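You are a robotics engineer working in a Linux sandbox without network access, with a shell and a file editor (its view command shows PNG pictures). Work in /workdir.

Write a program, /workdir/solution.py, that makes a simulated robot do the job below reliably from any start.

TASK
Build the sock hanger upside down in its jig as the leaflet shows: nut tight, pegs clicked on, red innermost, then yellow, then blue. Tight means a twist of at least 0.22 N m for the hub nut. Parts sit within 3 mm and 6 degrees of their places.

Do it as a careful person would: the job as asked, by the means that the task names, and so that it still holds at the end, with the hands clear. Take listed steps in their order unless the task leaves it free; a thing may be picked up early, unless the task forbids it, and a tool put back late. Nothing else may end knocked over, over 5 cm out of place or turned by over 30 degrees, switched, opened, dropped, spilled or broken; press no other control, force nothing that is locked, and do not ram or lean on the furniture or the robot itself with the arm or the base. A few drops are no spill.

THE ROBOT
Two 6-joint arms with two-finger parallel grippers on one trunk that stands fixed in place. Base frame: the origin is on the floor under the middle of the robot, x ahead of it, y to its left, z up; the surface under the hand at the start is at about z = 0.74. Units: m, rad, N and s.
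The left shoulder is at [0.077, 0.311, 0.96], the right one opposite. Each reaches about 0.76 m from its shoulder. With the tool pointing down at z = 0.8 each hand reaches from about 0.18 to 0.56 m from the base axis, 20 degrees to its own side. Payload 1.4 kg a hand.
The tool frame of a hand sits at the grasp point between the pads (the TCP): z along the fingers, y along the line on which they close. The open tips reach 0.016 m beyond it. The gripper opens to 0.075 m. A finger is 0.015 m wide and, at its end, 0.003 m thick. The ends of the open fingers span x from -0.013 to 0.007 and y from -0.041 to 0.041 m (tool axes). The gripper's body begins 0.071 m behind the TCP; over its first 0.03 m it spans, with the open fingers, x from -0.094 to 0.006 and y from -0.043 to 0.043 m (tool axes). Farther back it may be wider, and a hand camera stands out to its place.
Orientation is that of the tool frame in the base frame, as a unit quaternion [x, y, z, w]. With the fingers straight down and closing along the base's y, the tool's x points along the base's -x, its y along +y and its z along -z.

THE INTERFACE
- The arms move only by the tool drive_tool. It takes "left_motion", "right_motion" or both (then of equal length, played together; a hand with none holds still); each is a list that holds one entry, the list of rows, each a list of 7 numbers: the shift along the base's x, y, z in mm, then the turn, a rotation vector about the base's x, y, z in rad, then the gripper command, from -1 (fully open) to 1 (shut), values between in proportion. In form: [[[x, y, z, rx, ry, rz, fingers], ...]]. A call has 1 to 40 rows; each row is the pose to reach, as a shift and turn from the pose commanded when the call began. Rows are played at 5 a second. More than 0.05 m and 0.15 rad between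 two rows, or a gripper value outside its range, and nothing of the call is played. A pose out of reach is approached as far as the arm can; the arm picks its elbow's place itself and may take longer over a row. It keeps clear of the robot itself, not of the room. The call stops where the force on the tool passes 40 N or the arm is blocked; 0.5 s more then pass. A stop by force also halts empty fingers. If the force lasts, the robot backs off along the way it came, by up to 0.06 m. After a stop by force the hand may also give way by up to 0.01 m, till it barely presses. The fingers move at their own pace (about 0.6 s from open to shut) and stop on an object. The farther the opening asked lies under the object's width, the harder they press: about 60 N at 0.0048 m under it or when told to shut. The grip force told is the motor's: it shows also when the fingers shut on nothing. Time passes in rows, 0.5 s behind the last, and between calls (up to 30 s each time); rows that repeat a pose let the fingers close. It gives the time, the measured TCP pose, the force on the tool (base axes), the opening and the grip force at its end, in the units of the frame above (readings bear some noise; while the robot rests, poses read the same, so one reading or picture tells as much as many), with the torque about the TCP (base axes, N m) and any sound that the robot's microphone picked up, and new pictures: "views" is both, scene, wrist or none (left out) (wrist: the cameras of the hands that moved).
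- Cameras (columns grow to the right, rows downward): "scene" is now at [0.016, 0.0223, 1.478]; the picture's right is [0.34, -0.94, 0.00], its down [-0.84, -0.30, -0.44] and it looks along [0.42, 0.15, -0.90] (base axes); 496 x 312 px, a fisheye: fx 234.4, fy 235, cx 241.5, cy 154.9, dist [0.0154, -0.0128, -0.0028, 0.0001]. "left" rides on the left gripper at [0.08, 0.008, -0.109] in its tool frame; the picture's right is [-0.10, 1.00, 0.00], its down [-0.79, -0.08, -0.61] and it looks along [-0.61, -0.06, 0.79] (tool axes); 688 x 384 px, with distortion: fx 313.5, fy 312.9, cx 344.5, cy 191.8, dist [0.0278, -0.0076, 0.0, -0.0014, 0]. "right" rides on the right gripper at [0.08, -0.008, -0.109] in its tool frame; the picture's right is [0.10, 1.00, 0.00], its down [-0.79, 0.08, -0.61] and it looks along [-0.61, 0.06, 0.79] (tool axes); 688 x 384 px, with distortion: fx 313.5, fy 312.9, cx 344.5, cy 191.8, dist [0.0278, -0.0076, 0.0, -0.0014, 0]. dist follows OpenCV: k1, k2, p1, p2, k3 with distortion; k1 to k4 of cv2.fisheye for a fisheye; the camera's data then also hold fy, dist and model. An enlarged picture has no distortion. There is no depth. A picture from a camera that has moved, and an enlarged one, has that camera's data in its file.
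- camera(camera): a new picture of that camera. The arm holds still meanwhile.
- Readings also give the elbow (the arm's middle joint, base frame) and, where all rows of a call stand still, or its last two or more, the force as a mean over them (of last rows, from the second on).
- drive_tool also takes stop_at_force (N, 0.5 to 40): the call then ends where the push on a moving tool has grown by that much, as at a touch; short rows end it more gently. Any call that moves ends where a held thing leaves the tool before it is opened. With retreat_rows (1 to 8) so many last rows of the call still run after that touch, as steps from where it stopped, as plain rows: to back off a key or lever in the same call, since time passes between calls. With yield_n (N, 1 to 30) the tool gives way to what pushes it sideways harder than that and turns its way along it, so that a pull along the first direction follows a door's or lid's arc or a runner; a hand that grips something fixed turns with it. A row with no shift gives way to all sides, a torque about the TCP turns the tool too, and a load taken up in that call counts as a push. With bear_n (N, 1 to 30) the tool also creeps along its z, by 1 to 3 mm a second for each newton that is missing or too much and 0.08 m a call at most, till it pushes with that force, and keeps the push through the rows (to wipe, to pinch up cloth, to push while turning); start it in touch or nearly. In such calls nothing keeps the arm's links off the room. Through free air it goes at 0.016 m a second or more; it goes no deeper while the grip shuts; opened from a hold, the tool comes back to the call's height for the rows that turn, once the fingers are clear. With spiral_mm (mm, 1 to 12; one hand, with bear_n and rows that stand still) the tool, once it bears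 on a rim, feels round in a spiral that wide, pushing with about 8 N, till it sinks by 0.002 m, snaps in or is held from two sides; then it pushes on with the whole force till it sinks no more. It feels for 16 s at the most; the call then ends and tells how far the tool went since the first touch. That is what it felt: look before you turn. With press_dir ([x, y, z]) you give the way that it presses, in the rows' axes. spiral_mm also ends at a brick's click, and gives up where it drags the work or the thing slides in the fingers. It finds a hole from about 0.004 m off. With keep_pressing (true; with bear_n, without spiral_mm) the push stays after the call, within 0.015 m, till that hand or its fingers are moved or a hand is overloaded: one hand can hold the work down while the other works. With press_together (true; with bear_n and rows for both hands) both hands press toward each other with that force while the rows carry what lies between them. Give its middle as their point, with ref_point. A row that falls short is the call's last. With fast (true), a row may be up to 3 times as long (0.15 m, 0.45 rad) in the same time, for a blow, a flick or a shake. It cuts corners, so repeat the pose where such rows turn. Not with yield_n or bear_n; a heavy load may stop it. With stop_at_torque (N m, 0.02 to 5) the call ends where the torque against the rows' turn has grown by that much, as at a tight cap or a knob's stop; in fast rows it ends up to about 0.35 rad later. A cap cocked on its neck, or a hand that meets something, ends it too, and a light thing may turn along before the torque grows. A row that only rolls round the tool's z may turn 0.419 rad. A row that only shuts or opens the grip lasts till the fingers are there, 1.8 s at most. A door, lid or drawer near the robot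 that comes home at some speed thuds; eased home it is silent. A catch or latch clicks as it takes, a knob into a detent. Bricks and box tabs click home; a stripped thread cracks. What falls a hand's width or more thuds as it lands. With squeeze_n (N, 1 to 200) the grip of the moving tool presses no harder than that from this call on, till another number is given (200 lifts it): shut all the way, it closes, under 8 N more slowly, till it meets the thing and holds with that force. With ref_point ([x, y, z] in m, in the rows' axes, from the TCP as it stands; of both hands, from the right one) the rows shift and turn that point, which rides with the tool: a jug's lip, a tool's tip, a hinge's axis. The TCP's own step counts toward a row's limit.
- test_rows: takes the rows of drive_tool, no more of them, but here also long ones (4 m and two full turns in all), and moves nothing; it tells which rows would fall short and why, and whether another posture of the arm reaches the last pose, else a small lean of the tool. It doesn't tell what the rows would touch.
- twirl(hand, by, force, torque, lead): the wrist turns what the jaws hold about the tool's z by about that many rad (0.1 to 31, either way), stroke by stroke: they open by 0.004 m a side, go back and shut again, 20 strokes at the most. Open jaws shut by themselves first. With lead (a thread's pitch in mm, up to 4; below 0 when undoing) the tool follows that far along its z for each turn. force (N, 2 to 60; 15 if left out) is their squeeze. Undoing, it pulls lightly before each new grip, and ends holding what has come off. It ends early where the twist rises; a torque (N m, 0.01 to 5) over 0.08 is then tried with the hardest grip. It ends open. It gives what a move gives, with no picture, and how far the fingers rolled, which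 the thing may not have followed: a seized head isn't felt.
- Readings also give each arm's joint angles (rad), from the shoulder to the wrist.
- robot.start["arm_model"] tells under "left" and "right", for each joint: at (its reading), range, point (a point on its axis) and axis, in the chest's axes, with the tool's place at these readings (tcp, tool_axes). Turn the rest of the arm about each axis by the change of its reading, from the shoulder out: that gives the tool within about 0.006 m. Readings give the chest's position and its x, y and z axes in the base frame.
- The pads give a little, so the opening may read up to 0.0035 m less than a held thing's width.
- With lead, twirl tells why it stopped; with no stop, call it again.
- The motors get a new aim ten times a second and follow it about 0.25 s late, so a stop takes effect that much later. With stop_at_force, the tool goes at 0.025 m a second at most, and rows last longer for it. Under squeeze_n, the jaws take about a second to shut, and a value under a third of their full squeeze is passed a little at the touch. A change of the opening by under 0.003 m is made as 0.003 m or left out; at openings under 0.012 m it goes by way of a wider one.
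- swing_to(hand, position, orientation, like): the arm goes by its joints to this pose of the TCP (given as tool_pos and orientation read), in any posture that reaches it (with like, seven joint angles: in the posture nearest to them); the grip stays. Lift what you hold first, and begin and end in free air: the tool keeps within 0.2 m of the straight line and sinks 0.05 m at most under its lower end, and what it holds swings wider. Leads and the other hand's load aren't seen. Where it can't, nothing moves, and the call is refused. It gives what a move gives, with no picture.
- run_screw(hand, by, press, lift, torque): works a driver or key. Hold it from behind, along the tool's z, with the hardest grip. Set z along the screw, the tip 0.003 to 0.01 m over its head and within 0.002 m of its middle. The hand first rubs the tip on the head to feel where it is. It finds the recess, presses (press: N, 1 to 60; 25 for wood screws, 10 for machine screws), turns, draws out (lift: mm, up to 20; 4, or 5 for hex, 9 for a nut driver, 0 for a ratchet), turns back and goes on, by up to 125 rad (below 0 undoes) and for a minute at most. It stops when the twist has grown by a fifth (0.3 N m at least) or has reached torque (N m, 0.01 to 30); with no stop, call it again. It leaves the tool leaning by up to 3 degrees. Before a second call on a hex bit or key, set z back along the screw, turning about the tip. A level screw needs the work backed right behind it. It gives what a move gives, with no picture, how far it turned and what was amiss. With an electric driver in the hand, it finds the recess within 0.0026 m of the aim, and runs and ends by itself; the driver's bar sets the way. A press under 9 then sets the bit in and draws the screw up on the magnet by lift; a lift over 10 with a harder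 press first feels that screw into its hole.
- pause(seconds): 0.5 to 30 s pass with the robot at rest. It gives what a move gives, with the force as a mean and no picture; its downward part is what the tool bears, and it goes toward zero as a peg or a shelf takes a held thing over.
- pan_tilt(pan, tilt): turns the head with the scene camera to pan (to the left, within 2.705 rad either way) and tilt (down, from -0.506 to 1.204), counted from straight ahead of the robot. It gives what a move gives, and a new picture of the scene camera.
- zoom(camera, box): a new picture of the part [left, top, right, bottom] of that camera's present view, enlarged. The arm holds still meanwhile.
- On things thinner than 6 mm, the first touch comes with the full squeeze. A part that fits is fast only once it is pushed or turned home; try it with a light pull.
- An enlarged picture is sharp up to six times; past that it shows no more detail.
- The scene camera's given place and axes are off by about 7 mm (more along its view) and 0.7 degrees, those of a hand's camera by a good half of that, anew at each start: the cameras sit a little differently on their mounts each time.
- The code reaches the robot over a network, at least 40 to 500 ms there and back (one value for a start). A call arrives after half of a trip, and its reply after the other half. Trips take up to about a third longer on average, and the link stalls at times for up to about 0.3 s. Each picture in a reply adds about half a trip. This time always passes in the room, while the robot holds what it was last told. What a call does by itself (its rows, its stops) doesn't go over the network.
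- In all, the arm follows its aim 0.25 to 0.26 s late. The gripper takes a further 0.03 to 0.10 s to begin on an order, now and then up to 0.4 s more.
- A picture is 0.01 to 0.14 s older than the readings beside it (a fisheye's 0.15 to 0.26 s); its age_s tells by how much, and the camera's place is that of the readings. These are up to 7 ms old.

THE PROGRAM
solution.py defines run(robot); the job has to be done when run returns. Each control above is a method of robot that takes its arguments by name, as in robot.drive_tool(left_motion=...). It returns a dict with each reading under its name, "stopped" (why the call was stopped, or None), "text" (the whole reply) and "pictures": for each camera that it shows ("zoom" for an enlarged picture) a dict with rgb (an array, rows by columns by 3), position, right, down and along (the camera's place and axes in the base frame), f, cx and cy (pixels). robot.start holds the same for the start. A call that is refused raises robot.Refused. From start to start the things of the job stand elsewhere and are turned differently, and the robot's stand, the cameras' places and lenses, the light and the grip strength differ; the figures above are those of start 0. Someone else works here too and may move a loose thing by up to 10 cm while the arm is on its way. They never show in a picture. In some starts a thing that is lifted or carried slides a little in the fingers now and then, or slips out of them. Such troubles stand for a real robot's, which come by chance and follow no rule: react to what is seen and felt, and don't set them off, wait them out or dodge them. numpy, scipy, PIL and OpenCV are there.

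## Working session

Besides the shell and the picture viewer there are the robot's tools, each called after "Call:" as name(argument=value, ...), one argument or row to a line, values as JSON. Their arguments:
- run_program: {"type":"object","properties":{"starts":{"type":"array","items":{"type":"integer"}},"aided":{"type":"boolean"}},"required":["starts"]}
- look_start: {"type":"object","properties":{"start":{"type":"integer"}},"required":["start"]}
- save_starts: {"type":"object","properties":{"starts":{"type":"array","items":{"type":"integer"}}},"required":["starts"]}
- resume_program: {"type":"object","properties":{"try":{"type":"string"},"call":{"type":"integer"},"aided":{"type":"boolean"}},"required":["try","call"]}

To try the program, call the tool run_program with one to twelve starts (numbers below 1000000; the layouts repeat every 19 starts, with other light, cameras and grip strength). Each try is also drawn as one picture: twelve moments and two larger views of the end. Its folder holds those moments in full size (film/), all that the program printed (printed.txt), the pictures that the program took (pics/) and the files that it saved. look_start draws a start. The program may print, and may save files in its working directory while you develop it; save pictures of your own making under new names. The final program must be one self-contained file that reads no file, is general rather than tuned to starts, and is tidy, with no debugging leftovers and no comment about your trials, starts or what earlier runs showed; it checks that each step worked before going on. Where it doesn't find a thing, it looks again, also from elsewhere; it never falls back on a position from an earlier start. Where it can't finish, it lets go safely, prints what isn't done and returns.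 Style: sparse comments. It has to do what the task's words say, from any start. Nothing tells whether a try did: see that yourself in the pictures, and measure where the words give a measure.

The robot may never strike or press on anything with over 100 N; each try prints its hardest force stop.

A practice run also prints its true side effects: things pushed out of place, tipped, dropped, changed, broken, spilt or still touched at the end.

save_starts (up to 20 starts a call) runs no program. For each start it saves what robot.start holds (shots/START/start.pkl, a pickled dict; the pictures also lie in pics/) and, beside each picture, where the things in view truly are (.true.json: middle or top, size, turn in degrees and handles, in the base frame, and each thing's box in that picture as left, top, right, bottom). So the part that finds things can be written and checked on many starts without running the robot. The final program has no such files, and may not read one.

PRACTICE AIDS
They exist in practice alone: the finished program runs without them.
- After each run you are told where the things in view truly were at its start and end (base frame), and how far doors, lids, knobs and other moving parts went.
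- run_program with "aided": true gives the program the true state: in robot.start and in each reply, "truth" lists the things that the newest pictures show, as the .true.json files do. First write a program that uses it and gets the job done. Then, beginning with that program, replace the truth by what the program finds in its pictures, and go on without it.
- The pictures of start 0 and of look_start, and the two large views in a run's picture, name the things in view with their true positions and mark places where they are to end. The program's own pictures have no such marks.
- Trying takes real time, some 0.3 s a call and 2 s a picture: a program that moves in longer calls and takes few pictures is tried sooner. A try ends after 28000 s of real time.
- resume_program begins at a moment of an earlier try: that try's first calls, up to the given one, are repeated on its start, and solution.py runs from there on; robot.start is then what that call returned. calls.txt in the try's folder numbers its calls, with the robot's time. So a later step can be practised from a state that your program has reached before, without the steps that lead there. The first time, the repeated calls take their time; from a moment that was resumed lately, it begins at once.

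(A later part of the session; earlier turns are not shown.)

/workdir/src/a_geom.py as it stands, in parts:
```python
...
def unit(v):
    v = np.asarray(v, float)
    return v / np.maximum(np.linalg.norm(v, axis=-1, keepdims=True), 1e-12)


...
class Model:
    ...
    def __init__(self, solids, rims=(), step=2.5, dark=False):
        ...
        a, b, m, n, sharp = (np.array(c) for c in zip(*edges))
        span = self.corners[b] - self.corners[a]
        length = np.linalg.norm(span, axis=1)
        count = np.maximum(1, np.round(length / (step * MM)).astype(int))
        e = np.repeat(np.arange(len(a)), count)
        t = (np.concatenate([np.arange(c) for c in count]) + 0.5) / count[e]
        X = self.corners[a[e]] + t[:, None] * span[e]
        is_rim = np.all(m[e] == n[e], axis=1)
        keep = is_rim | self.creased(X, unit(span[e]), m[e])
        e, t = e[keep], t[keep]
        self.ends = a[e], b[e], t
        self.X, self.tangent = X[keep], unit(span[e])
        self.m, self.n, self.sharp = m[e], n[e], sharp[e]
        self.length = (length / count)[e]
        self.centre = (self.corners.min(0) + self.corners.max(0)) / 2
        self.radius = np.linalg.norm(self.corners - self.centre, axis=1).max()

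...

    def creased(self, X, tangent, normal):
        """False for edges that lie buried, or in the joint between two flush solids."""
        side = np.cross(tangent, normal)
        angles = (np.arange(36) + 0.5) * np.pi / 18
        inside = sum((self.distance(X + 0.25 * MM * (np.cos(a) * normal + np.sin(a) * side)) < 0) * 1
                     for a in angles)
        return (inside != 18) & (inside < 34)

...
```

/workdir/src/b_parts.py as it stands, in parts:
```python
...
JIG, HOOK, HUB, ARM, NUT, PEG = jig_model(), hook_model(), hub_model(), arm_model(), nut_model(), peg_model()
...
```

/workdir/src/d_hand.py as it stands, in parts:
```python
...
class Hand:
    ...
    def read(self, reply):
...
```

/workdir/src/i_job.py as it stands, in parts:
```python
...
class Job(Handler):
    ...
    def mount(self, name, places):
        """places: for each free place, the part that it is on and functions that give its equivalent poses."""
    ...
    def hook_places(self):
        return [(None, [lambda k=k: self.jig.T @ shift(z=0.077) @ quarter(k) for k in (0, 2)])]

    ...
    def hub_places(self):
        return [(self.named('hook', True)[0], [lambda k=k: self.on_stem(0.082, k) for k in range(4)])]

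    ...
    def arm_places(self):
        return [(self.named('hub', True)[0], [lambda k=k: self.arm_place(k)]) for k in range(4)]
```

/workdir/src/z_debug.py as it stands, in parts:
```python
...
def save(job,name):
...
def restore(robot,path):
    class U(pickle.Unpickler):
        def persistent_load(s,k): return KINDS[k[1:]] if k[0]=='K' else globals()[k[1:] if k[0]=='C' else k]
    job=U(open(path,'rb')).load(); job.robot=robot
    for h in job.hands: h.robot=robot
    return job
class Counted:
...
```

```bash
cd /workdir && cat src/g_cell.py src/h_hold.py src/i_job.py src/z_debug.py t/t3.py build.py
```

```text
# ---------------------------------------------------------------- the work cell

class Thing:
    def __init__(self, kind, T, rack=None):
        self.kind, self.model, self.name = kind, kind.model, kind.name
        self.T, self.rack = T, rack
        self.fixed = kind.name == 'jig'
        self.grasp = self.in_hand = self.doubt = None

    def solids(self):
        return [apply(self.T, s) for s in self.model.solids]


def looking(eye, target, roll):
    along = unit(target - eye)
    right = unit(np.cross(UP, along))
    return pose(eye, np.c_[right, np.cross(along, right), along]) @ turn(z=roll)


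class Cell:
    def __init__(self, robot):
        self.robot = robot
        self.hands = [Hand(robot, side) for side in ('left', 'right')]
        self.things, self.jig, self.board = [], None, []
        self.scene_fix = np.eye(4)

    def room(self, *without):
        return Room([s for t in self.things if t not in without and t.T is not None for s in t.solids()] + self.board + TRUNK)

    def scene_pictures(self, pan=0.0):
        whole = Picture(self.robot.pan_tilt(pan=pan, tilt=1.05)['pictures']['scene'])
        pictures = []
        for y in (0.55, 0.18, -0.18, -0.55):
            centre = whole.project(apply(inv(whole.told), [0.47, y, TABLE]))[0]
            centre = np.clip(centre, 70, [whole.w - 70, whole.h - 70]).astype(int).tolist()
            corners = [centre[0] - 70, centre[1] - 70, centre[0] + 70, centre[1] + 70]
            pictures.append(Picture(self.robot.zoom(camera='scene', box=corners)['pictures']['zoom']))
        return pictures

    def first_survey(self, pictures):
        survey = Survey(pictures, pictures[0].told)
        foot = survey.board()
        found = survey.find({'jig': 1})
        if not found:
            raise Trouble('the jig was not found')
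        jig = Body(JIG, found[0][1], spread(50, 50, 0.1, 0.05, 0.05, 10))
        survey.bodies = []
        self.scene_fix = survey.register(jig)
        survey.explain(jig.parts, jig.T)
        self.jig = Thing(KINDS['jig'], flat(*jig.T[:2, 3], TABLE, wrap(yaw_of(jig.T), np.pi)))
        self.things = [self.jig]
        if foot is not None:
            along = unit(foot[1] - foot[0])
            back = np.cross(UP, along) * np.sign(np.cross(UP, along)[0])
            ends = apply(self.scene_fix, foot + np.outer([-0.005, 0.005], along))
            self.board = [np.array([e + d * back + h * UP for e in ends
                                    for d, h in ((0, 0), (0.08, 0.33), (0.2, 0.33), (0.2, 0))])]
        for kind, T in survey.find({'rack': 2}):
            rack = Thing(kind, T)
            self.things.append(rack)
            for place in RACK_PLACES:
                colour = survey.peg_colour(T @ place)
                if colour:
                    self.things.append(Thing(KINDS[colour + ' peg'], T @ place, rack))
        self.things += [Thing(kind, T) for kind, T in survey.find({'hook': 1, 'hub': 1, 'nut': 1, 'arm': 4})]

    def go(self, hand, q, room=None):
        points = hand_skin(max(hand.opening, 0.01))
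        if hand.held:
            points = np.vstack([points, apply(hand.held.in_hand, SKINS[hand.held.model])])
        path = (room or self.room(hand.held)).route(hand, q, points)
        if path is None:
            raise Trouble('no clear way was found')
        return hand.follow(path)

    def structure(self, *without):
        return Body([(t.model, t.T) for t in self.things if t.fixed and t not in without], np.eye(4))

    def fingers(self, hand, **options):
        return Body(hand.parts(), inv(hand.lens), rides=True, **options)

    def others(self, near, *without):
        """What may hide a part of the view."""
        return Body([(t.model, t.T) for t in self.things if not t.fixed and t not in without and t.T is not None
                     and np.linalg.norm(t.T[:2, 3] - near[:2]) < 0.25], np.eye(4), weight=0)

    def viewpoints(self, hand, count):
        """Joint poses, unlike each other, from which the hand's camera sees the jig."""
        room, points, options = self.room(), hand_skin(FULL_OPEN), []
        target = self.jig.T[:3, 3] + 0.06 * UP
        home = np.arctan2(*(hand.chain.points[0] - target)[1::-1])
        for far, side, rise, roll in product((0.28, 0.33), (0, -0.4, 0.4, -0.8, 0.8), (0.75, 0.55, 0.95), (0, -0.3, 0.3)):
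            eye = apply(pose(target) @ turn(z=home + side) @ turn(y=-rise), [far, 0, 0])
            tool = looking(eye, target, roll) @ turn(x=-0.12) @ inv(hand.lens)
            q = hand.solve(tool, slack=0.1) if room.depth(apply(tool, points), WIDE) < -0.01 else None
            if q is not None and abs(q[4] - np.pi / 2) < 0.8:
                options.append(q)
        chosen = options[:1]
        while 0 < len(chosen) < min(count, len(options)):
            chosen.append(max(options, key=lambda q: min(np.linalg.norm(q - c) for c in chosen)))
        return chosen

    def find_fingers(self, hand):
        """Measures where the camera sits on the hand."""
        cov = moved_spread(spread(4, 4, 4, 0.4, 0.4, 0.4), hand.lens)
        for opening, zoom in ((FULL_OPEN, 1.5), (0.02, 2.0)):
            hand.set_grip(opening)
            picture = hand.picture(apply(inv(hand.lens), [0, 0, -0.005]), zoom)
            body = Body(hand.parts()[:2], inv(hand.lens), cov, rides=True)
            if opening == FULL_OPEN:
                body.T = inv(slide(picture, np.eye(4), [body], [body], 30)) @ body.T
            for _ in range(2):
                fit([picture], np.eye(4), np.eye(6), [body])
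            if body.match > 0.3:
                hand.lens, cov = inv(body.T), 3 * body.post
            log('  fingers', hand.lens[:3, 3] / MM, rotvec(inv(hand.told_lens) @ hand.lens) / DEG, round(body.match, 2))  # DEBUG
            show(picture, np.eye(4), [body], 'fingers')  # DEBUG
        hand.set_grip(FULL_OPEN)

    def sight_jig(self, hand):
        """Corrects the hand's calibration by a view of the jig."""
        picture, jig = hand.picture(), self.structure()
        bodies = [jig, self.fingers(hand, weight=0), self.others(self.jig.T[:3, 3])]
        expected, cov = hand.camera()[0], hand.camera_spread()
        rng = np.random.default_rng(0)
        for attempt in range(14):
            camera = expected @ twist(rng.multivariate_normal(np.zeros(6), cov) * min(attempt, 1.5))
            camera = camera @ slide(picture, camera, bodies, [jig], 70)
            camera = fit([picture], camera, 4 * cov, bodies, (40, 30, 22, 16, 12, 8), expected)[0]
            camera, seen_cov = fit([picture], camera, cov, bodies, (7, 5, 4, 3, 3), expected)
            if jig.match > 0.62:
                break
        log('  jig', mmdeg(untwist(inv(expected) @ camera)), round(jig.match, 2), round(jig.seen), attempt)  # DEBUG
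        show(picture, camera, bodies, 'jig')  # DEBUG
        if jig.match > 0.62:
            hand.learn(camera, seen_cov)
        return jig.match > 0.62

    def calibrate(self, hand):
        good = 0
        for q in self.viewpoints(hand, 8):
            self.go(hand, q)
            good += self.sight_jig(hand)
            if good == 4:
                break
        if good < 2:
            raise Trouble(f'the {hand.side} hand could not make out the jig')


# ---------------------------------------------------------------- picking up and putting down

class Lost(Trouble):
    """A thing is not where it should be."""


def in_frame(cov, frame, T):
    """A covariance of the pose T, given along the axes of another frame."""
    return moved_spread(cov, inv(T) @ frame)


def level(T):
    return pose(T[:3, 3])


class Handler(Cell):
    def look(self, hand, subjects, movers, close=None, reach=10):
        """Fits the camera, the subjects (bodies that stand for the movers) and what the hand holds to new pictures."""
        pictures = [hand.picture()]
        expected, cov = hand.camera()[0], hand.camera_spread()
        if close is not None:
            pictures.append(hand.picture(apply(inv(expected), close), 2.6))
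        bodies = subjects + [self.structure(*movers), self.fingers(hand, weight=0),
                             self.others(hand.tool()[:3, 3], *movers)]
        held = self.find_held(hand, pictures, expected, bodies[:]) if hand.held else None
        bodies += [held] if held else []
        best, rng = None, np.random.default_rng(0)
        for attempt in range(10 if subjects else 1):
            camera = expected
            for b in subjects:
                b.T = b.prior @ twist(rng.multivariate_normal(np.zeros(6), b.cov) * min(1, 0.5 * attempt))
                if reach > 10:
                    self.slide_body(pictures[0], camera, bodies, b, 2 * reach)
            if reach > 10 or attempt:
                camera = fit(pictures[:1], camera, cov, bodies, (24, 18, 12, 9), expected)[0]
            camera, seen_cov = fit(pictures, camera, cov, bodies, (10, 7, 5, 4, 3, 3), expected)
            score = min([b.match for b in subjects], default=1)
            if best is None or score > best[0]:
                best = score, camera, seen_cov, [(b.T, b.match, b.seen, getattr(b, 'post', None)) for b in bodies]
            if score > 0.6:
                break
        score, camera, seen_cov, states = best
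        for b, state in zip(bodies, states):
            b.T, b.match, b.seen, b.post = state
        log('  look', mmdeg(untwist(inv(expected) @ camera)), ' '.join(f'{b.match:.2f}/{b.seen:.0f}' for b in bodies if b.weight), attempt,  # DEBUG
            *[mmdeg(untwist(inv(b.prior) @ b.T)) for b in subjects])  # DEBUG
        for p in pictures: show(p, camera, bodies, 'look')  # DEBUG
        if score > 0.4:
            hand.learn(camera, seen_cov)
        if held:
            thing = hand.held
            log('    held', mmdeg(untwist(inv(thing.in_hand) @ hand.lens @ held.T)), 'sd', mmdeg(np.sqrt(np.diag(held.post))))  # DEBUG
            thing.in_hand = hand.lens @ held.T
        return score

    def slide_body(self, picture, camera, bodies, body, span):
        """Shifts a body, level, to where its edges fit best."""
        centre = np.mean([apply(body.T @ T, m.centre) for m, T in body.parts], axis=0)
        ray = camera[:3, :3] @ apply(inv(camera @ slide(picture, camera, bodies, [body], span)), centre)
        body.T = pose(camera[:3, 3] + ray * (centre[2] - camera[2, 3]) / ray[2] - centre) @ body.T

    def find_held(self, hand, pictures, camera, bodies):
        """The held thing as a body that rides with the camera."""
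        thing = hand.held
        held = Body(thing.model, inv(hand.lens) @ thing.in_hand, thing.doubt, rides=True)
        return held

    def find_loose(self, hand, thing, rough):
        """Looks at a thing from close by; a peg in a rack is found by way of its rack."""
        group = [t for t in self.things if thing.rack and thing.rack in (t, t.rack)] or [thing]
        centre = np.mean([apply(t.T, t.model.centre) for t in group], axis=0)
        frame = pose(np.r_[centre[:2], TABLE])
        doubt = spread(10, 10, 0.3, 0.2, 0.2, 3) if rough else spread(2, 2, 0.3, 0.2, 0.2, 2)
        body = Body([(t.model, inv(frame) @ t.T) for t in group], frame, doubt)
        if self.look(hand, [body], group, reach=22 if rough else 10) < 0.45 or body.seen < 15:
            raise Lost(f'the {thing.name} is not where it was')
        for t in group:
            t.T = body.T @ inv(frame) @ t.T

    def move(self, hand, goal, pace=0.02):
        path = hand.line(goal)
        if path is None:
            raise Trouble('a pose is out of reach')
        return hand.follow(path, pace)

    def pick(self, hand, thing, grasp, height):
        hand.grip = 1 - 2 * grasp.opening / FULL_OPEN
        self.go(hand, hand.solve(shift(z=height) @ thing.T @ grasp.T, slack=0))
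        for rough in (True, False, False):
            self.find_loose(hand, thing, rough)
            hover = shift(z=height) @ thing.T @ grasp.T
            miss = untwist(inv(hover) @ hand.tool())
            log('  hover miss', mmdeg(miss))  # DEBUG
            if np.abs(miss[:3]).max() < 5 * MM and np.abs(miss[3:]).max() < 3 * DEG:
                break
            self.move(hand, hover)
        self.move(hand, thing.T @ grasp.T, 0.012)
        hand.align(np.eye(4), thing.T @ grasp.T, (1.2, 1.0, 1.2, 1.5, 1.5, 1.5))
        log('  at grasp', mmdeg(untwist(inv(thing.T @ grasp.T) @ hand.tool())), hand.nudges)  # DEBUG
        self.find_loose(hand, thing, False)
        off = untwist(inv(hand.tool()) @ thing.T @ grasp.T) * [1, 0, 1, 0, 1, 0]
        hand.set_grip(0)
        log('  gripped', hand.opening / MM, mmdeg(off), 'moved', mmdeg(untwist(inv(thing.T @ grasp.T) @ hand.tool())))  # DEBUG
        if abs(hand.opening + 1.5 * MM - grasp.width) > 3.5 * MM:
            hand.set_grip(grasp.opening)
            self.move(hand, shift(z=height) @ hand.tool())
            raise Lost(f'the {thing.name} was not caught')
        thing.grasp, thing.in_hand = grasp, twist(off) @ inv(grasp.T)
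        thing.doubt = in_frame(spread(1.5, 0.5, 1.5, 1, 3, 1), shift(z=0.009), thing.in_hand)
        if thing.model in (HOOK, HUB):
            thing.doubt = thing.doubt + spread(0, 0, 0, 0, 0, 6)
        hand.held, thing.T, thing.rack = thing, None, None
        self.move(hand, shift(z=height) @ hand.tool(), 0.015)

    def carry(self, hand, goal):
        q = hand.solve(goal @ inv(hand.held.in_hand), slack=0)
        if q is None:
            raise Trouble('a pose is out of reach')
        self.go(hand, q)

    def aim_at(self, hand, goal, mouth, lift, gap, tolerance):
        """Holds the thing's mouth a gap over where it will engage, on the arc along which the shoulder lowers it."""
        target = shift(z=lift) @ goal @ pose(mouth)
        way = hand.sinking(target[:3, 3])[0]
        frame = pose(target[:3, 3] - gap * way, turn(*np.cross(UP, -unit(way)))[:3, :3] @ goal[:3, :3])
        point = hand.held.in_hand @ pose(mouth, goal[:3, :3].T @ frame[:3, :3])
        if np.linalg.norm((hand.tool() @ point)[:3, 3] - frame[:3, 3]) > 5 * MM:
            self.move(hand, frame @ inv(point), 0.01)
        before = untwist(inv(frame) @ hand.tool() @ point)
        hand.align(point, frame, tolerance)
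        log('  aim', mmdeg(before), '->', mmdeg(untwist(inv(frame) @ hand.tool() @ point)), hand.nudges)  # DEBUG
        return np.abs(before / np.repeat([MM, DEG], 3) / tolerance).max()

    def offset(self, hand, goal):
        return untwist(inv(goal) @ hand.tool() @ hand.held.in_hand)

    def sink(self, hand, goal, height):
        """Lowers the held thing by the shoulder alone till it is so high over the goal, or meets something."""
        part = hand.tool() @ hand.held.in_hand
        q = hand.q.copy()
        q[1] += hand.sinking(part[:3, 3])[1] * (part[2, 3] - goal[2, 3] - height)
        rest, push = hand.leading(np.zeros(6)), hand.leading(np.eye(6)[1])
        first = hand.q + rest + 0.8 * (push - rest)
        hand.play([first + (q + push - first) * k / 4 for k in (0, 1, 2, 3, 4, 4)])
        log('  sunk', mmdeg(self.offset(hand, goal)), hand.force)  # DEBUG

    def lower(self, hand, goal, height):
        self.move(hand, shift(z=height) @ goal @ inv(hand.held.in_hand), 0.008)
        log('  lowered', mmdeg(self.offset(hand, goal)), hand.force)  # DEBUG

    def release(self, hand, height):
        thing = hand.held
        thing.T, hand.held = hand.tool() @ thing.in_hand, None
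        hand.aim = hand.q + hand.leading(np.zeros(6))
        hand.set_grip(thing.grasp.opening)
        self.move(hand, shift(z=height) @ hand.tool(), 0.015)
        return thing


# ---------------------------------------------------------------- the job

class Seat:
    """How a part goes on: its mouth engages so many mm above its place, and the hand comes in from `rise` mm above."""

    def __init__(self, mouth, lift, rise, tolerance):
        self.mouth, self.lift, self.rise = np.array(mouth) * MM, lift * MM, rise * MM
        self.tolerance = np.array(tolerance)


SEATS = {HOOK: Seat((0, 0, -60), 66, 80, (1.2, 0.7, 2.5, 1, 1.5, 1)),
         HUB: Seat((0, 0, 0), 28.7, 44, (0.35, 0.35, 2, 1, 1, 0.6)),
         ARM: Seat((ARM_HOLE, 0, 0), 10, 28, (0.4, 0.4, 2, 1.2, 0.6, 0.4)),
         NUT: Seat((0, 0, 0), 12.7, 30, (0.35, 0.35, 2, 0.8, 0.8, 10)),
         PEG: Seat((0, 0, 0), 9, 26, (0.35, 0.35, 2, 1, 1, 1.5))}


def quarter(k):
    return turn(z=k * np.pi / 2)


class Job(Handler):
    def named(self, name, fixed):
        return [t for t in self.things if t.name == name and t.fixed == fixed]

    def stations(self, room, model, poses, rise):
        """For each hand and grasp that can serve one of the poses: cost, height of approach, and which pose."""
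        found = {}
        for hand, grasp in product(self.hands, GRASPS[model]):
            ways = [(*way, k) for k, T in enumerate(poses) for way in [station(hand, room, T, grasp, model, rise)] if way]
            if ways:
                found[hand, grasp] = min(ways)
        return found

    def choose(self, things, places):
        """The best way to bring one of the things to one of the places (each a list of equivalent poses)."""
        model, room = things[0].model, self.room()
        picks = [self.stations(self.room(t), model, [t.T], 0.03) for t in things]
        puts = [self.stations(room, model, poses, SEATS[model].rise) for poses in places]
        costs, ways = np.full((len(picks), len(puts)), 50.0), {}
        for (i, pick), (j, put) in product(enumerate(picks), enumerate(puts)):
            for key in pick.keys() & put.keys():
                cost = pick[key][0] + put[key][0] + key[1].cost
                if cost < costs[i, j]:
                    costs[i, j], ways[i, j] = cost, key
        pairs = [p for p in zip(*linear_sum_assignment(costs)) if p in ways]
        if not pairs:
            return None
        i, j = max(pairs, key=lambda p: (ways[p][0] is self.active, places[p[1]][0][0, 3]))
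        key = ways[i, j]
        return things[i], j, puts[j][key][2], *key, picks[i][key][1], puts[j][key][1]

    def use(self, hand):
        if self.active not in (None, hand):
            self.go(self.active, self.active.parked())
        self.active = hand

    def look_at_seat(self, hand, base, close=None):
        """Measures the part that the next one goes on."""
        if base is None:
            return self.look(hand, [], [], close)
        body = Body(base.model, base.T, spread(0.6, 0.6, 0.3, 0.3, 0.3, 0.3 if base.model is ARM else 2))
        if self.look(hand, [body], [base], close) > 0.4:
            base.T = body.T

    def put(self, hand, place, base, height):
        seat = SEATS[hand.held.model]
        self.carry(hand, shift(z=height) @ place())
        self.look_at_seat(hand, base)
        for _ in range(3):
            self.aim_at(hand, place(), seat.mouth, seat.lift, 4 * MM, seat.tolerance)
            self.look_at_seat(hand, base, apply(shift(z=seat.lift) @ place(), seat.mouth))
            if self.aim_at(hand, place(), seat.mouth, seat.lift, 4 * MM, seat.tolerance) < 2:
                break
        self.sink(hand, place(), seat.lift - 4 * MM)

    def check(self, hand, thing, goal):
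        body = Body(thing.model, goal, spread(1, 1, 2, 2, 2, 3))
        self.look(hand, [body], [thing], goal[:3, 3])
        log('  PLACED', thing.name, mmdeg(untwist(inv(goal) @ body.T)), round(body.match, 2))  # DEBUG
        thing.T, thing.fixed = body.T, True

    def mount(self, name, places):
        """places: for each free place, the part that it is on and functions that give its equivalent poses."""
        plan = self.choose(self.named(name, False), [[f() for f in poses] for _, poses in places])
        if plan is None:
            raise Trouble('no plan')
        thing, j, k, hand, grasp, low, high = plan
        base, place = places[j][0], places[j][1][k]
        log('MOUNT', name, hand.side, 'place', j, k, 'heights', round(low, 3), round(high, 3), 'grasp', mmdeg(untwist(grasp.T)), 't', hand.reply['clock'])  # DEBUG
        self.use(hand)
        self.pick(hand, thing, grasp, low)
        self.put(hand, place, base, high)
        self.finish(hand, place)
        self.release(hand, 0.035)
        self.check(hand, thing, place())
        del places[j]

    def finish(self, hand, place):
        self.lower(hand, place(), -1.5 * MM)

    def start(self):
        self.active = None
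        for hand in self.hands:
            self.find_fingers(hand)
            hand.follow([hand.parked()])
        self.first_survey(self.scene_pictures())
        for hand in self.hands[::-1]:
            self.use(hand)
            self.calibrate(hand)

    def hook_places(self):
        return [(None, [lambda k=k: self.jig.T @ shift(z=0.077) @ quarter(k) for k in (0, 2)])]

    def on_stem(self, z, k):
        hook = self.named('hook', True)[0]
        return flat(*apply(hook.T, [0, 0, 0.03])[:2], TABLE + z, yaw_of(self.jig.T)) @ quarter(k)

    def hub_places(self):
        return [(self.named('hook', True)[0], [lambda k=k: self.on_stem(0.082, k) for k in range(4)])]

    def arm_place(self, k):
        hub = self.named('hub', True)[0]
        cradle = apply(self.jig.T @ quarter(k), [0.16, 0, 0])
        pin = min((apply(hub.T @ quarter(j), [0.0214, 0, 0]) for j in range(4)), key=lambda p: np.linalg.norm(p - cradle))
        return flat(*pin[:2], TABLE + 0.086, np.arctan2(*(cradle - pin)[1::-1])) @ shift(x=-ARM_HOLE * MM)

    def arm_places(self):
        return [(self.named('hub', True)[0], [lambda k=k: self.arm_place(k)]) for k in range(4)]
import pickle
np.set_printoptions(precision=2, suppress=True, linewidth=200)
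def mmdeg(v): return np.round(np.array(v)/np.repeat([MM,DEG],3),2)
SHOWN=[0]
def show(picture,camera,bodies,name):
    im=picture.rgb[:,:,::-1].copy()
    ws=[b.weight for b in bodies]
    for b in bodies: b.weight=1
    for b,e,w in zip(bodies,edge_points(picture,camera,bodies),ws):
        b.weight=w
        if not len(e): continue
        M=b.in_camera(camera); d=e[:,3:6]*e[:,6:]*.25
        for p,q in zip(picture.project(apply(M,e[:,:3]-d)),picture.project(apply(M,e[:,:3]+d))):
            cv2.line(im,tuple((p*16).astype(int)),tuple((q*16).astype(int)),(0,255,0) if b.cov is not None else (255,0,255) if w else (200,200,0),1,cv2.LINE_AA,4)
    SHOWN[0]+=1
    cv2.imwrite(f'd{SHOWN[0]:03d}_{name}.jpg',im)
def log(*a):
    with open('log.txt','a') as f: print(*a,file=f)
def save(job,name):
    r=job.robot; job.robot=None
    for h in job.hands: h.robot=None
    ids={id(m):k for k,m in dict(JIG=JIG,HOOK=HOOK,HUB=HUB,ARM=ARM,NUT=NUT,PEG=PEG,RACK=RACK).items()}
    ids.update({id(k):'K'+n for n,k in KINDS.items()})
    class P(pickle.Pickler):
        def persistent_id(s,o):
            if isinstance(o,type) and o.__name__ in globals() and globals()[o.__name__] is o and o.__module__==Job.__module__: return 'C'+o.__name__
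            return ids.get(id(o))
    rep=[h.reply for h in job.hands]
    for h in job.hands: h.reply={'clock':h.reply['clock']}
    with open(f'state_{name}.pkl','wb') as f: P(f).dump(job)
    job.robot=r
    for h,x in zip(job.hands,rep): h.robot=r; h.reply=x
    log('SAVED',name,'call',r.calls)
def restore(robot,path):
    class U(pickle.Unpickler):
        def persistent_load(s,k): return KINDS[k[1:]] if k[0]=='K' else globals()[k[1:] if k[0]=='C' else k]
    job=U(open(path,'rb')).load(); job.robot=robot
    for h in job.hands: h.robot=robot
    return job
class Counted:
    def __init__(s,r,calls=0): s.r=r; s.calls=calls; s.start=r.start; s.Refused=r.Refused
    def __getattr__(s,k):
        f=getattr(s.r,k)
        def g(**a):
            s.calls+=1; x=f(**a)
            t=[l for l in x.get('text','').split('\n') if 'sound' in l.lower() or 'heard' in l.lower()]
            if t: log('    SOUND',s.calls,t)
            return x
        return g
def run(robot):
    j=Job(Counted(robot)); j.start(); save(j,'cal')
    j.mount('hook',j.hook_places()); save(j,'hook')
    j.mount('hub',j.hub_places()); save(j,'hub')
    P=j.arm_places()
    for k in range(4): j.mount('arm',P); save(j,f'arm{k}')
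import glob,sys,re
src=''.join(open(f).read() for f in sorted(glob.glob('src/[a-y]_*.py')))
if 'final' in sys.argv:
    src=''.join(l for l in src.splitlines(True) if '# DEBUG' not in l)
else:
    src+='\n'+open('src/z_debug.py').read()
    for a in sys.argv[1:]: src+='\n'+open(a).read()
open('solution.py','w').write(src)
```

Call:
run_program(
  starts=[11],
)

```text
start 11: the program crashed; ended at 93 s after 36 calls; force stops 0; side effects: none; picture: runs/016_start11/film.png
truly, at the start (base frame, m): hanger hook middle [0.272, 0.231, 0.751], turned -15.0 degrees; hanger hub middle [0.268, -0.206, 0.747], turned 33.0 degrees; hanger arm middle [0.381, 0.5, 0.75], turned -154.0 degrees; hanger arm middle [0.499, -0.308, 0.75], turned 71.0 degrees; hanger arm middle [0.472, 0.264, 0.75], turned 163.0 degrees; hanger arm middle [0.558, -0.466, 0.75], turned 71.0 degrees; hub nut middle [0.277, 0.006, 0.75], turned 48.0 degrees; hanger peg middle [0.466, 0.152, 0.791], turned -43.0 degrees; hanger peg middle [0.398, -0.31, 0.791], turned -20.0 degrees; hanger peg middle [0.37, -0.254, 0.791], turned -20.0 degrees; hanger peg middle [0.406, 0.088, 0.791], turned -43.0 degrees; hanger peg middle [0.341, -0.337, 0.791], turned -20.0 degrees; hanger peg middle [0.403, 0.151, 0.791], turned -43.0 degrees; hanger peg middle [0.383, -0.352, 0.791], turned -20.0 degrees; hanger peg middle [0.373, 0.118, 0.791], turned -43.0 degrees; hanger peg middle [0.413, -0.269, 0.791], turned -20.0 degrees
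truly, at the end (base frame, m): hanger hook middle [0.272, 0.231, 0.751], turned -15.0 degrees; hanger hub middle [0.268, -0.206, 0.747], turned 33.0 degrees; hanger arm middle [0.499, -0.308, 0.75], turned 71.0 degrees; hanger arm middle [0.472, 0.264, 0.75], turned 163.0 degrees; hanger arm middle [0.558, -0.466, 0.75], turned 71.0 degrees; hub nut middle [0.277, 0.006, 0.75], turned 48.0 degrees; hanger peg middle [0.466, 0.152, 0.791], turned -43.0 degrees; hanger peg middle [0.398, -0.31, 0.791], turned -20.0 degrees; hanger peg middle [0.37, -0.254, 0.791], turned -20.0 degrees; hanger peg middle [0.406, 0.088, 0.791], turned -43.0 degrees; hanger peg middle [0.341, -0.337, 0.791], turned -20.0 degrees; hanger peg middle [0.403, 0.151, 0.791], turned -43.0 degrees; hanger peg middle [0.383, -0.352, 0.791], turned -20.0 degrees; hanger peg middle [0.373, 0.118, 0.791], turned -43.0 degrees; hanger peg middle [0.413, -0.269, 0.791], turned -20.0 degrees; hanger peg middle [0.356, -0.295, 0.791], turned -20.0 degrees
Traceback (most recent call last):
  File "solution.py", line 1654, in run
    j.mount('hook',j.hook_places()); save(j,'hook')
    ~~~~~~~^^^^^^^^^^^^^^^^^^^^^^^^
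  File "solution.py", line 1563, in mount
    self.pick(hand, thing, grasp, low)
    ~~~~~~~~~^^^^^^^^^^^^^^^^^^^^^^^^^
  File "solution.py", line 1402, in pick
    self.find_loose(hand, thing, rough)
    ~~~~~~~~~~~~~~~^^^^^^^^^^^^^^^^^^^^
  File "solution.py", line 1388, in find_loose
    raise Lost(f'the {thing.name} is not where it was')
<run_path>.Lost: the hook is not where it was
```

```bash
cd /workdir && cat runs/016_start11/log.txt; ls runs/016_start11; cat dev.py; cat mont.py
```

```text
  fingers [  76.21    3.83 -104.75] [ 0.11 -0.17 -0.14] 0.9
  fingers [  76.13    4.35 -104.54] [ 0.1  -0.37 -0.07] 0.96
  fingers [  77.99   -6.53 -106.5 ] [0.12 0.2  0.12] 0.91
  fingers [  77.93   -6.81 -106.32] [0.12 0.3  0.07] 0.95
  found jig [397.56 -20.7 ] yaw 131 lean 0 score 0.83
  found rack [ 382.24 -294.7 ] yaw 161 lean 0 score 1.07
  found rack [422.9 142.5] yaw 137 lean 0 score 1.06
  found arm [ 504.8  -299.17] yaw 71 lean 0 score 1.14
  found hub [ 273.68 -199.34] yaw 34 lean 0 score 1.12
  found arm [ 564.52 -457.4 ] yaw 71 lean 0 score 1.12
  found nut [281.22  12.32] yaw 0 lean 0 score 1.08
  found arm [382.99 506.96] yaw -154 lean 0 score 1.03
  found arm [474.36 271.03] yaw 163 lean 0 score 1.02
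  found hook [277.54 251.42] yaw -16 lean 80 score 0.73
  jig [-0.2   1.82  7.84 -1.2   2.2  -2.21] 0.83 555 0
  jig [-0.19  1.61 -1.04 -0.09 -0.05 -0.44] 0.81 578 0
  jig [-1.24 -1.2   1.39 -0.22 -0.24 -0.44] 0.83 659 0
  jig [ 0.12  1.18 -0.92 -0.1  -0.18 -0.06] 0.76 524 0
  jig [14.73 -2.39 -0.52  1.85 -0.82  2.13] 0.82 528 0
  jig [ 0.58  1.91 -0.82 -0.29  0.12  0.27] 0.77 553 0
  jig [ 0.77 -2.41  2.53 -0.29  0.19  0.65] 0.79 696 0
  jig [-0.39  1.56 -1.09 -0.09  0.25  0.26] 0.74 557 0
SAVED cal call 34
MOUNT hook left place 0 0 heights 0.03 0.086 grasp [ -1.83  -6.83  28.07 -85.39 111.28  35.37] t 82.0
  look [-1.94 -1.32 -3.02 -0.01 -0.32 -0.08] 0.44/211 0.68/56 9 [-2.86 -2.28 -0.09  0.03 -0.01  0.13]
calls.txt
d001_fingers.jpg
d002_fingers.jpg
d003_fingers.jpg
d004_fingers.jpg
d005_jig.jpg
d006_jig.jpg
d007_jig.jpg
d008_jig.jpg
d009_jig.jpg
d010_jig.jpg
d011_jig.jpg
d012_jig.jpg
d013_look.jpg
film
film.png
log.txt
pics
printed.txt
solution.py
state_cal.pkl
import json,glob,pickle,sys,time
import os
os.environ.setdefault('OPENBLAS_NUM_THREADS','1')
for _f in sorted(glob.glob('/workdir/src/[a-y]_*.py')): exec(compile(open(_f).read(),_f,'exec'))
np.set_printoptions(precision=4, suppress=True, linewidth=170)
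log=print
def show(*a): pass
def mmdeg(v): return np.round(np.array(v)/np.repeat([MM,DEG],3),2)
def load(f):
    d=json.load(open(f[:-4]+'.json')); d['rgb']=cv2.imread(f)[:,:,::-1]; p=Picture(d); p.name=f.split('/')[-1][:-4]; return p
def visible(pic,model,T,others=()):
    eye=inv(T)[:3,3]; i=model.outline(eye)
    Xc=apply(T,model.X[i]); uv=pic.project(Xc)
    ok=pic.holds(uv,3)&(Xc[:,2]>.02); i=i[ok]
    if len(i): i=i[~model.hides(eye,model.X[i])]
    for m,To in others:
        if len(i): i=i[~m.hides(inv(To)[:3,3],apply(inv(To)@T,model.X[i]))]
    return i
def draw(pic,items,scale=1,col=(0,0,255)):
    im=cv2.resize(pic.rgb[:,:,::-1],None,fx=scale,fy=scale,interpolation=cv2.INTER_CUBIC).copy()
    for k,(m,T) in enumerate(items):
        i=visible(pic,m,T,[x for j,x in enumerate(items) if j!=k])
        if not len(i): continue
        d=m.tangent[i]*m.length[i,None]*.3
        a=(pic.project(apply(T,m.X[i]-d))+.5)*scale-.5; b=(pic.project(apply(T,m.X[i]+d))+.5)*scale-.5
        for p,q in zip(a,b): cv2.line(im,tuple((p*16).astype(int)),tuple((q*16).astype(int)),col,1,cv2.LINE_AA,4)
    cv2.putText(im,getattr(pic,'name',''),(3,14),0,.45,(0,255,255),1)
    return im
def tile(ims,out,cols=2):
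    h=max(i.shape[0] for i in ims); w=max(i.shape[1] for i in ims); rows=(len(ims)+cols-1)//cols
    M=np.zeros((rows*h,cols*w,3),np.uint8)
    for k,i in enumerate(ims):
        r,c=divmod(k,cols); M[r*h:r*h+i.shape[0],c*w:c*w+i.shape[1]]=i
    cv2.imwrite(out,M)
def shapefit(build,P,free,groups,reaches=(12,8,6,4,3,3,3),prior=3.0,mask=None,step=2.5,verbose=True):
    """groups: list of [T_model_in_cam,[pics]]"""
    P=dict(P); P0=dict(P)
    for reach in reaches:
        cache={}
        def get(pic):
            ex=getattr(pic,'extra',{}); key=str(ex)
            if key not in cache:
                M=Model(*build({**P,**ex}),step=step); dC=[]
                for k in free:
                    s,r=build({**P,**ex,k:P[k]+.01}); dC.append((np.vstack(list(s)+[x[0] for x in r])*MM-M.corners)/.01)
                cache[key]=M,dC
            return cache[key]
        n=len(free); N=n+6*len(groups); Js=[];rs=[];ws=[];gs=[]
        for g,(T,pics) in enumerate(groups):
            for pic in pics:
                M,dC=get(pic); i=visible(pic,M,T)
                if getattr(pic,'sil',0) and len(i): i=silhouette(pic,M,T,i)
                if len(i)<5: continue
                X=M.X[i]; uv=pic.project(apply(T,X))
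                tn=pic.project(apply(T,X+1e-4*M.tangent[i]))-uv; fs=np.linalg.norm(tn,axis=1)/1e-4
                nr=unit(tn)[:,::-1]*[-1,1]
                rr=max(3,int(reach*min(1,pic.f[0]/700)**.5))
                off,w=pic.nearest_edges(uv,nr,rr)
                w=w*np.minimum(1,fs*M.length[i]/6)
                if mask is not None: w=w*mask(pic,uv)
                G=np.stack([((pic.project(apply(T,X+1e-5*e))-uv)*nr).sum(1)/1e-5 for e in np.eye(3)],1)
                J=np.zeros((len(i),N)); a,b,t=[x[i] for x in M.ends]
                for k in range(n): J[:,k]=(G*(dC[k][a]*(1-t[:,None])+dC[k][b]*t[:,None])).sum(1)
                J[:,n+6*g:n+6*g+3]=G; J[:,n+6*g+3:n+6*g+6]=np.cross(X,G)
                Js.append(J);rs.append(off);ws.append(w);gs.append(np.full(len(i),g))
        J=np.vstack(Js);r=np.concatenate(rs);w=np.concatenate(ws);gs=np.concatenate(gs)
        lam=np.r_[np.full(n,1/prior**2),np.tile([1/.01**2]*3+[1/.1**2]*3,len(groups))]*4
        x0=np.r_[[P0[k]-P[k] for k in free],np.zeros(N-n)]; x=np.zeros(N)
        for it in range(6):
            e=r-J@x; W=w/(1+(e/(reach/4 if it<3 else reach/6))**2)
            A=(J.T*W)@J+np.diag(lam); x=np.linalg.solve(A,(J.T*W)@r+lam*x0)
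        for k,v in zip(free,x): P[k]+=v
        for g in range(len(groups)): groups[g][0]=groups[g][0]@twist(x[n+6*g:n+6*g+6])
    e=r-J@x; sd=np.sqrt(np.diag(np.linalg.inv(A)))
    if verbose:
        print(' '.join(f'{k}={P[k]:.2f}({sd[j]:.2f})' for j,k in enumerate(free)))
        print('fit',[round(float((w*(np.abs(e)<1))[gs==g].sum()/w[gs==g].sum()),2) for g in range(len(groups))],'med',np.median(np.abs(e[w>.5])))
    return P
def align(pic,M,T,score,span=60):
    """2-D shift of the filled silhouette against a score image; returns the turned pose"""
    S=np.zeros((pic.h,pic.w),np.uint8)
    for s in M.solids:
        X=apply(T,s)
        if X[:,2].min()>.02: cv2.fillConvexPoly(S,cv2.convexHull(pic.project(X).astype(np.int32)),1)
    r=cv2.matchTemplate(cv2.copyMakeBorder(score.astype(np.float32),span,span,span,span,0),S.astype(np.float32),cv2.TM_CCORR)
    d=np.array(cv2.minMaxLoc(r)[3])-span
    c=np.argwhere(S)[:,::-1].mean(0); a,b=unit(pic.rays([c,c+d]))
    return turn(*np.cross(a,b))@T
def notdark(pic,uv):
    d=cv2.dilate(cv2.morphologyEx((cv2.blur(pic.rgb,(3,3)).max(2)<72).astype(np.uint8)&(np.ptp(cv2.blur(pic.rgb,(3,3)),axis=2)<14),cv2.MORPH_OPEN,np.ones((7,7),np.uint8)),np.ones((9,9),np.uint8))
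    return 1-d[uv[:,1].astype(int),uv[:,0].astype(int)]

def silhouette(pic,M,T,i):
    eye=inv(T)[:3,3]; X=M.X[i]; s=unit(np.cross(M.tangent[i],X-eye))*.5*MM
    far=lambda Y: eye+(Y-eye)*3
    return i[M.hides(eye,far(X+s),0)!=M.hides(eye,far(X-s),0)]
def offline(d):
    n=int(d.split('start')[1])%19
    class R: start=pickle.load(open(f'/workdir/shots/{n}/start.pkl','rb'))
    c=Cell(R); pics=[load(f) for f in sorted(glob.glob(d+'/pics/*zoom.png'))]; pics=[p for p in pics if p.h==496][:4]
    if os.path.exists(d+'/survey.pkl'):
        sv=pickle.load(open(d+'/survey.pkl','rb')); c.things=[Thing(KINDS[k],T) for k,T in sv['things']]; c.jig=c.things[0]; c.board=sv['board']
    for h in c.hands: h.q=h.parked()
    return c,pics
import sys, cv2, numpy as np
def mont(files, out, cols=2, scale=1.0):
    ims=[cv2.imread(f) for f in files]
    ims=[cv2.resize(i,None,fx=scale,fy=scale,interpolation=cv2.INTER_CUBIC if scale>1 else cv2.INTER_AREA) for i in ims]
    h=max(i.shape[0] for i in ims); w=max(i.shape[1] for i in ims)
    rows=(len(ims)+cols-1)//cols
    M=np.zeros((rows*h,cols*w,3),np.uint8)
    for k,i in enumerate(ims):
        r,c=divmod(k,cols); M[r*h:r*h+i.shape[0],c*w:c*w+i.shape[1]]=i
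        cv2.putText(M,files[k].split('/')[-1][:-4],(c*w+3,r*h+14),0,0.45,(0,255,255),1)
    cv2.imwrite(out,M)
if __name__=='__main__':
    mont(sys.argv[4:],sys.argv[1],int(sys.argv[2]),float(sys.argv[3]))
```

View /workdir/runs/016_start11/d013_look.jpg

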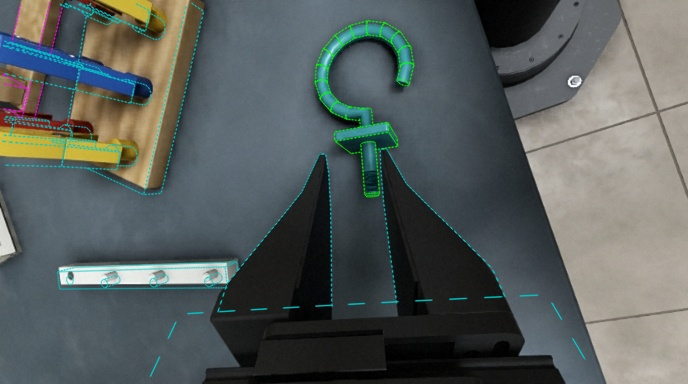

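```bash
cd /workdir && python3 - <<'E'
import re
s=open('src/a_geom.py').read()
s=s.replace("keep = is_rim | self.creased(X, unit(span[e]), m[e])","keep = is_rim | self.creased(X, unit(span[e]), m[e], sharp[e])")
s=s.replace("def creased(self, X, tangent, normal):","def creased(self, X, tangent, normal, sharp):")
s=s.replace("return (inside != 18) & (inside < 34)","return (np.abs(inside - 18) > 3 * sharp) & (inside < 34)")
open('src/a_geom.py','w').write(s)
E
cat > t/r.py <<'E'
def run(robot):
    j=restore(Counted(robot,34),'/workdir/runs/016_start11/state_cal.pkl')
    j.mount('hook',j.hook_places()); save(j,'hook')
    j.mount('hub',j.hub_places()); save(j,'hub')
    P=j.arm_places()
    for k in range(4): j.mount('arm',P); save(j,f'arm{k}')
E
python3 build.py t/r.py; tail -5 runs/016_start11/calls.txt | cut -c1-200; python3 -c "
from dev import *
print(len(HOOK.X), HOOK.sharp.sum())"
```

```text
32 76.2 s camera
33 82.0 s drive_tool
34 82.1 s camera
35 92.7 s drive_tool
36 92.8 s camera
1321 214
```

Call:
resume_program(
  try="016_start11",
  call=34,
)

```text
start 11: the program crashed; ended at 353 s after 164 calls; force stops 0; side effects: hanger arm is still touched; picture: runs/017_start11/film.png
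truly, at the start (base frame, m): hanger hook middle [0.272, 0.231, 0.751], turned -15.0 degrees; hanger hub middle [0.268, -0.206, 0.747], turned 33.0 degrees; hanger arm middle [0.381, 0.5, 0.75], turned -154.0 degrees; hanger arm middle [0.499, -0.308, 0.75], turned 71.0 degrees; hanger arm middle [0.472, 0.264, 0.75], turned 163.0 degrees; hanger arm middle [0.558, -0.466, 0.75], turned 71.0 degrees; hub nut middle [0.277, 0.006, 0.75], turned 48.0 degrees; hanger peg middle [0.466, 0.152, 0.791], turned -43.0 degrees; hanger peg middle [0.398, -0.31, 0.791], turned -20.0 degrees; hanger peg middle [0.37, -0.254, 0.791], turned -20.0 degrees; hanger peg middle [0.406, 0.088, 0.791], turned -43.0 degrees; hanger peg middle [0.341, -0.337, 0.791], turned -20.0 degrees; hanger peg middle [0.403, 0.151, 0.791], turned -43.0 degrees; hanger peg middle [0.383, -0.352, 0.791], turned -20.0 degrees; hanger peg middle [0.373, 0.118, 0.791], turned -43.0 degrees; hanger peg middle [0.413, -0.269, 0.791], turned -20.0 degrees
truly, at the end (base frame, m): hanger hook middle [0.407, -0.02, 0.803], turned -50.0 degrees; hanger hub middle [0.408, -0.02, 0.83], turned -50.0 degrees; hanger arm middle [0.381, 0.5, 0.75], turned -154.0 degrees; hanger arm middle [0.475, 0.037, 0.843], turned 40.0 degrees; hanger arm middle [0.472, 0.264, 0.75], turned 163.0 degrees; hanger arm middle [0.563, -0.468, 0.751], turned 71.0 degrees; hub nut middle [0.277, 0.006, 0.75], turned 48.0 degrees; hanger peg middle [0.466, 0.152, 0.791], turned -43.0 degrees; hanger peg middle [0.398, -0.31, 0.791], turned -20.0 degrees; hanger peg middle [0.37, -0.254, 0.791], turned -20.0 degrees; hanger peg middle [0.406, 0.088, 0.791], turned -43.0 degrees; hanger peg middle [0.341, -0.337, 0.791], turned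 -20.0 degrees; hanger peg middle [0.403, 0.151, 0.791], turned -43.0 degrees; hanger peg middle [0.383, -0.352, 0.791], turned -20.0 degrees; hanger peg middle [0.373, 0.118, 0.791], turned -43.0 degrees; hanger peg middle [0.413, -0.269, 0.791], turned -20.0 degrees
Traceback (most recent call last):
  File "solution.py", line 1657, in run
    for k in range(4): j.mount('arm',P); save(j,f'arm{k}')
                       ~~~~~~~^^^^^^^^^
  File "solution.py", line 1563, in mount
    self.pick(hand, thing, grasp, low)
    ~~~~~~~~~^^^^^^^^^^^^^^^^^^^^^^^^^
  File "solution.py", line 1425, in pick
    self.move(hand, shift(z=height) @ hand.tool(), 0.015)
    ~~~~~~~~~^^^^^^^^^^^^^^^^^^^^^^^^^^^^^^^^^^^^^^^^^^^^
  File "solution.py", line 1395, in move
    raise Trouble('a pose is out of reach')
<run_path>.Trouble: a pose is out of reach
```

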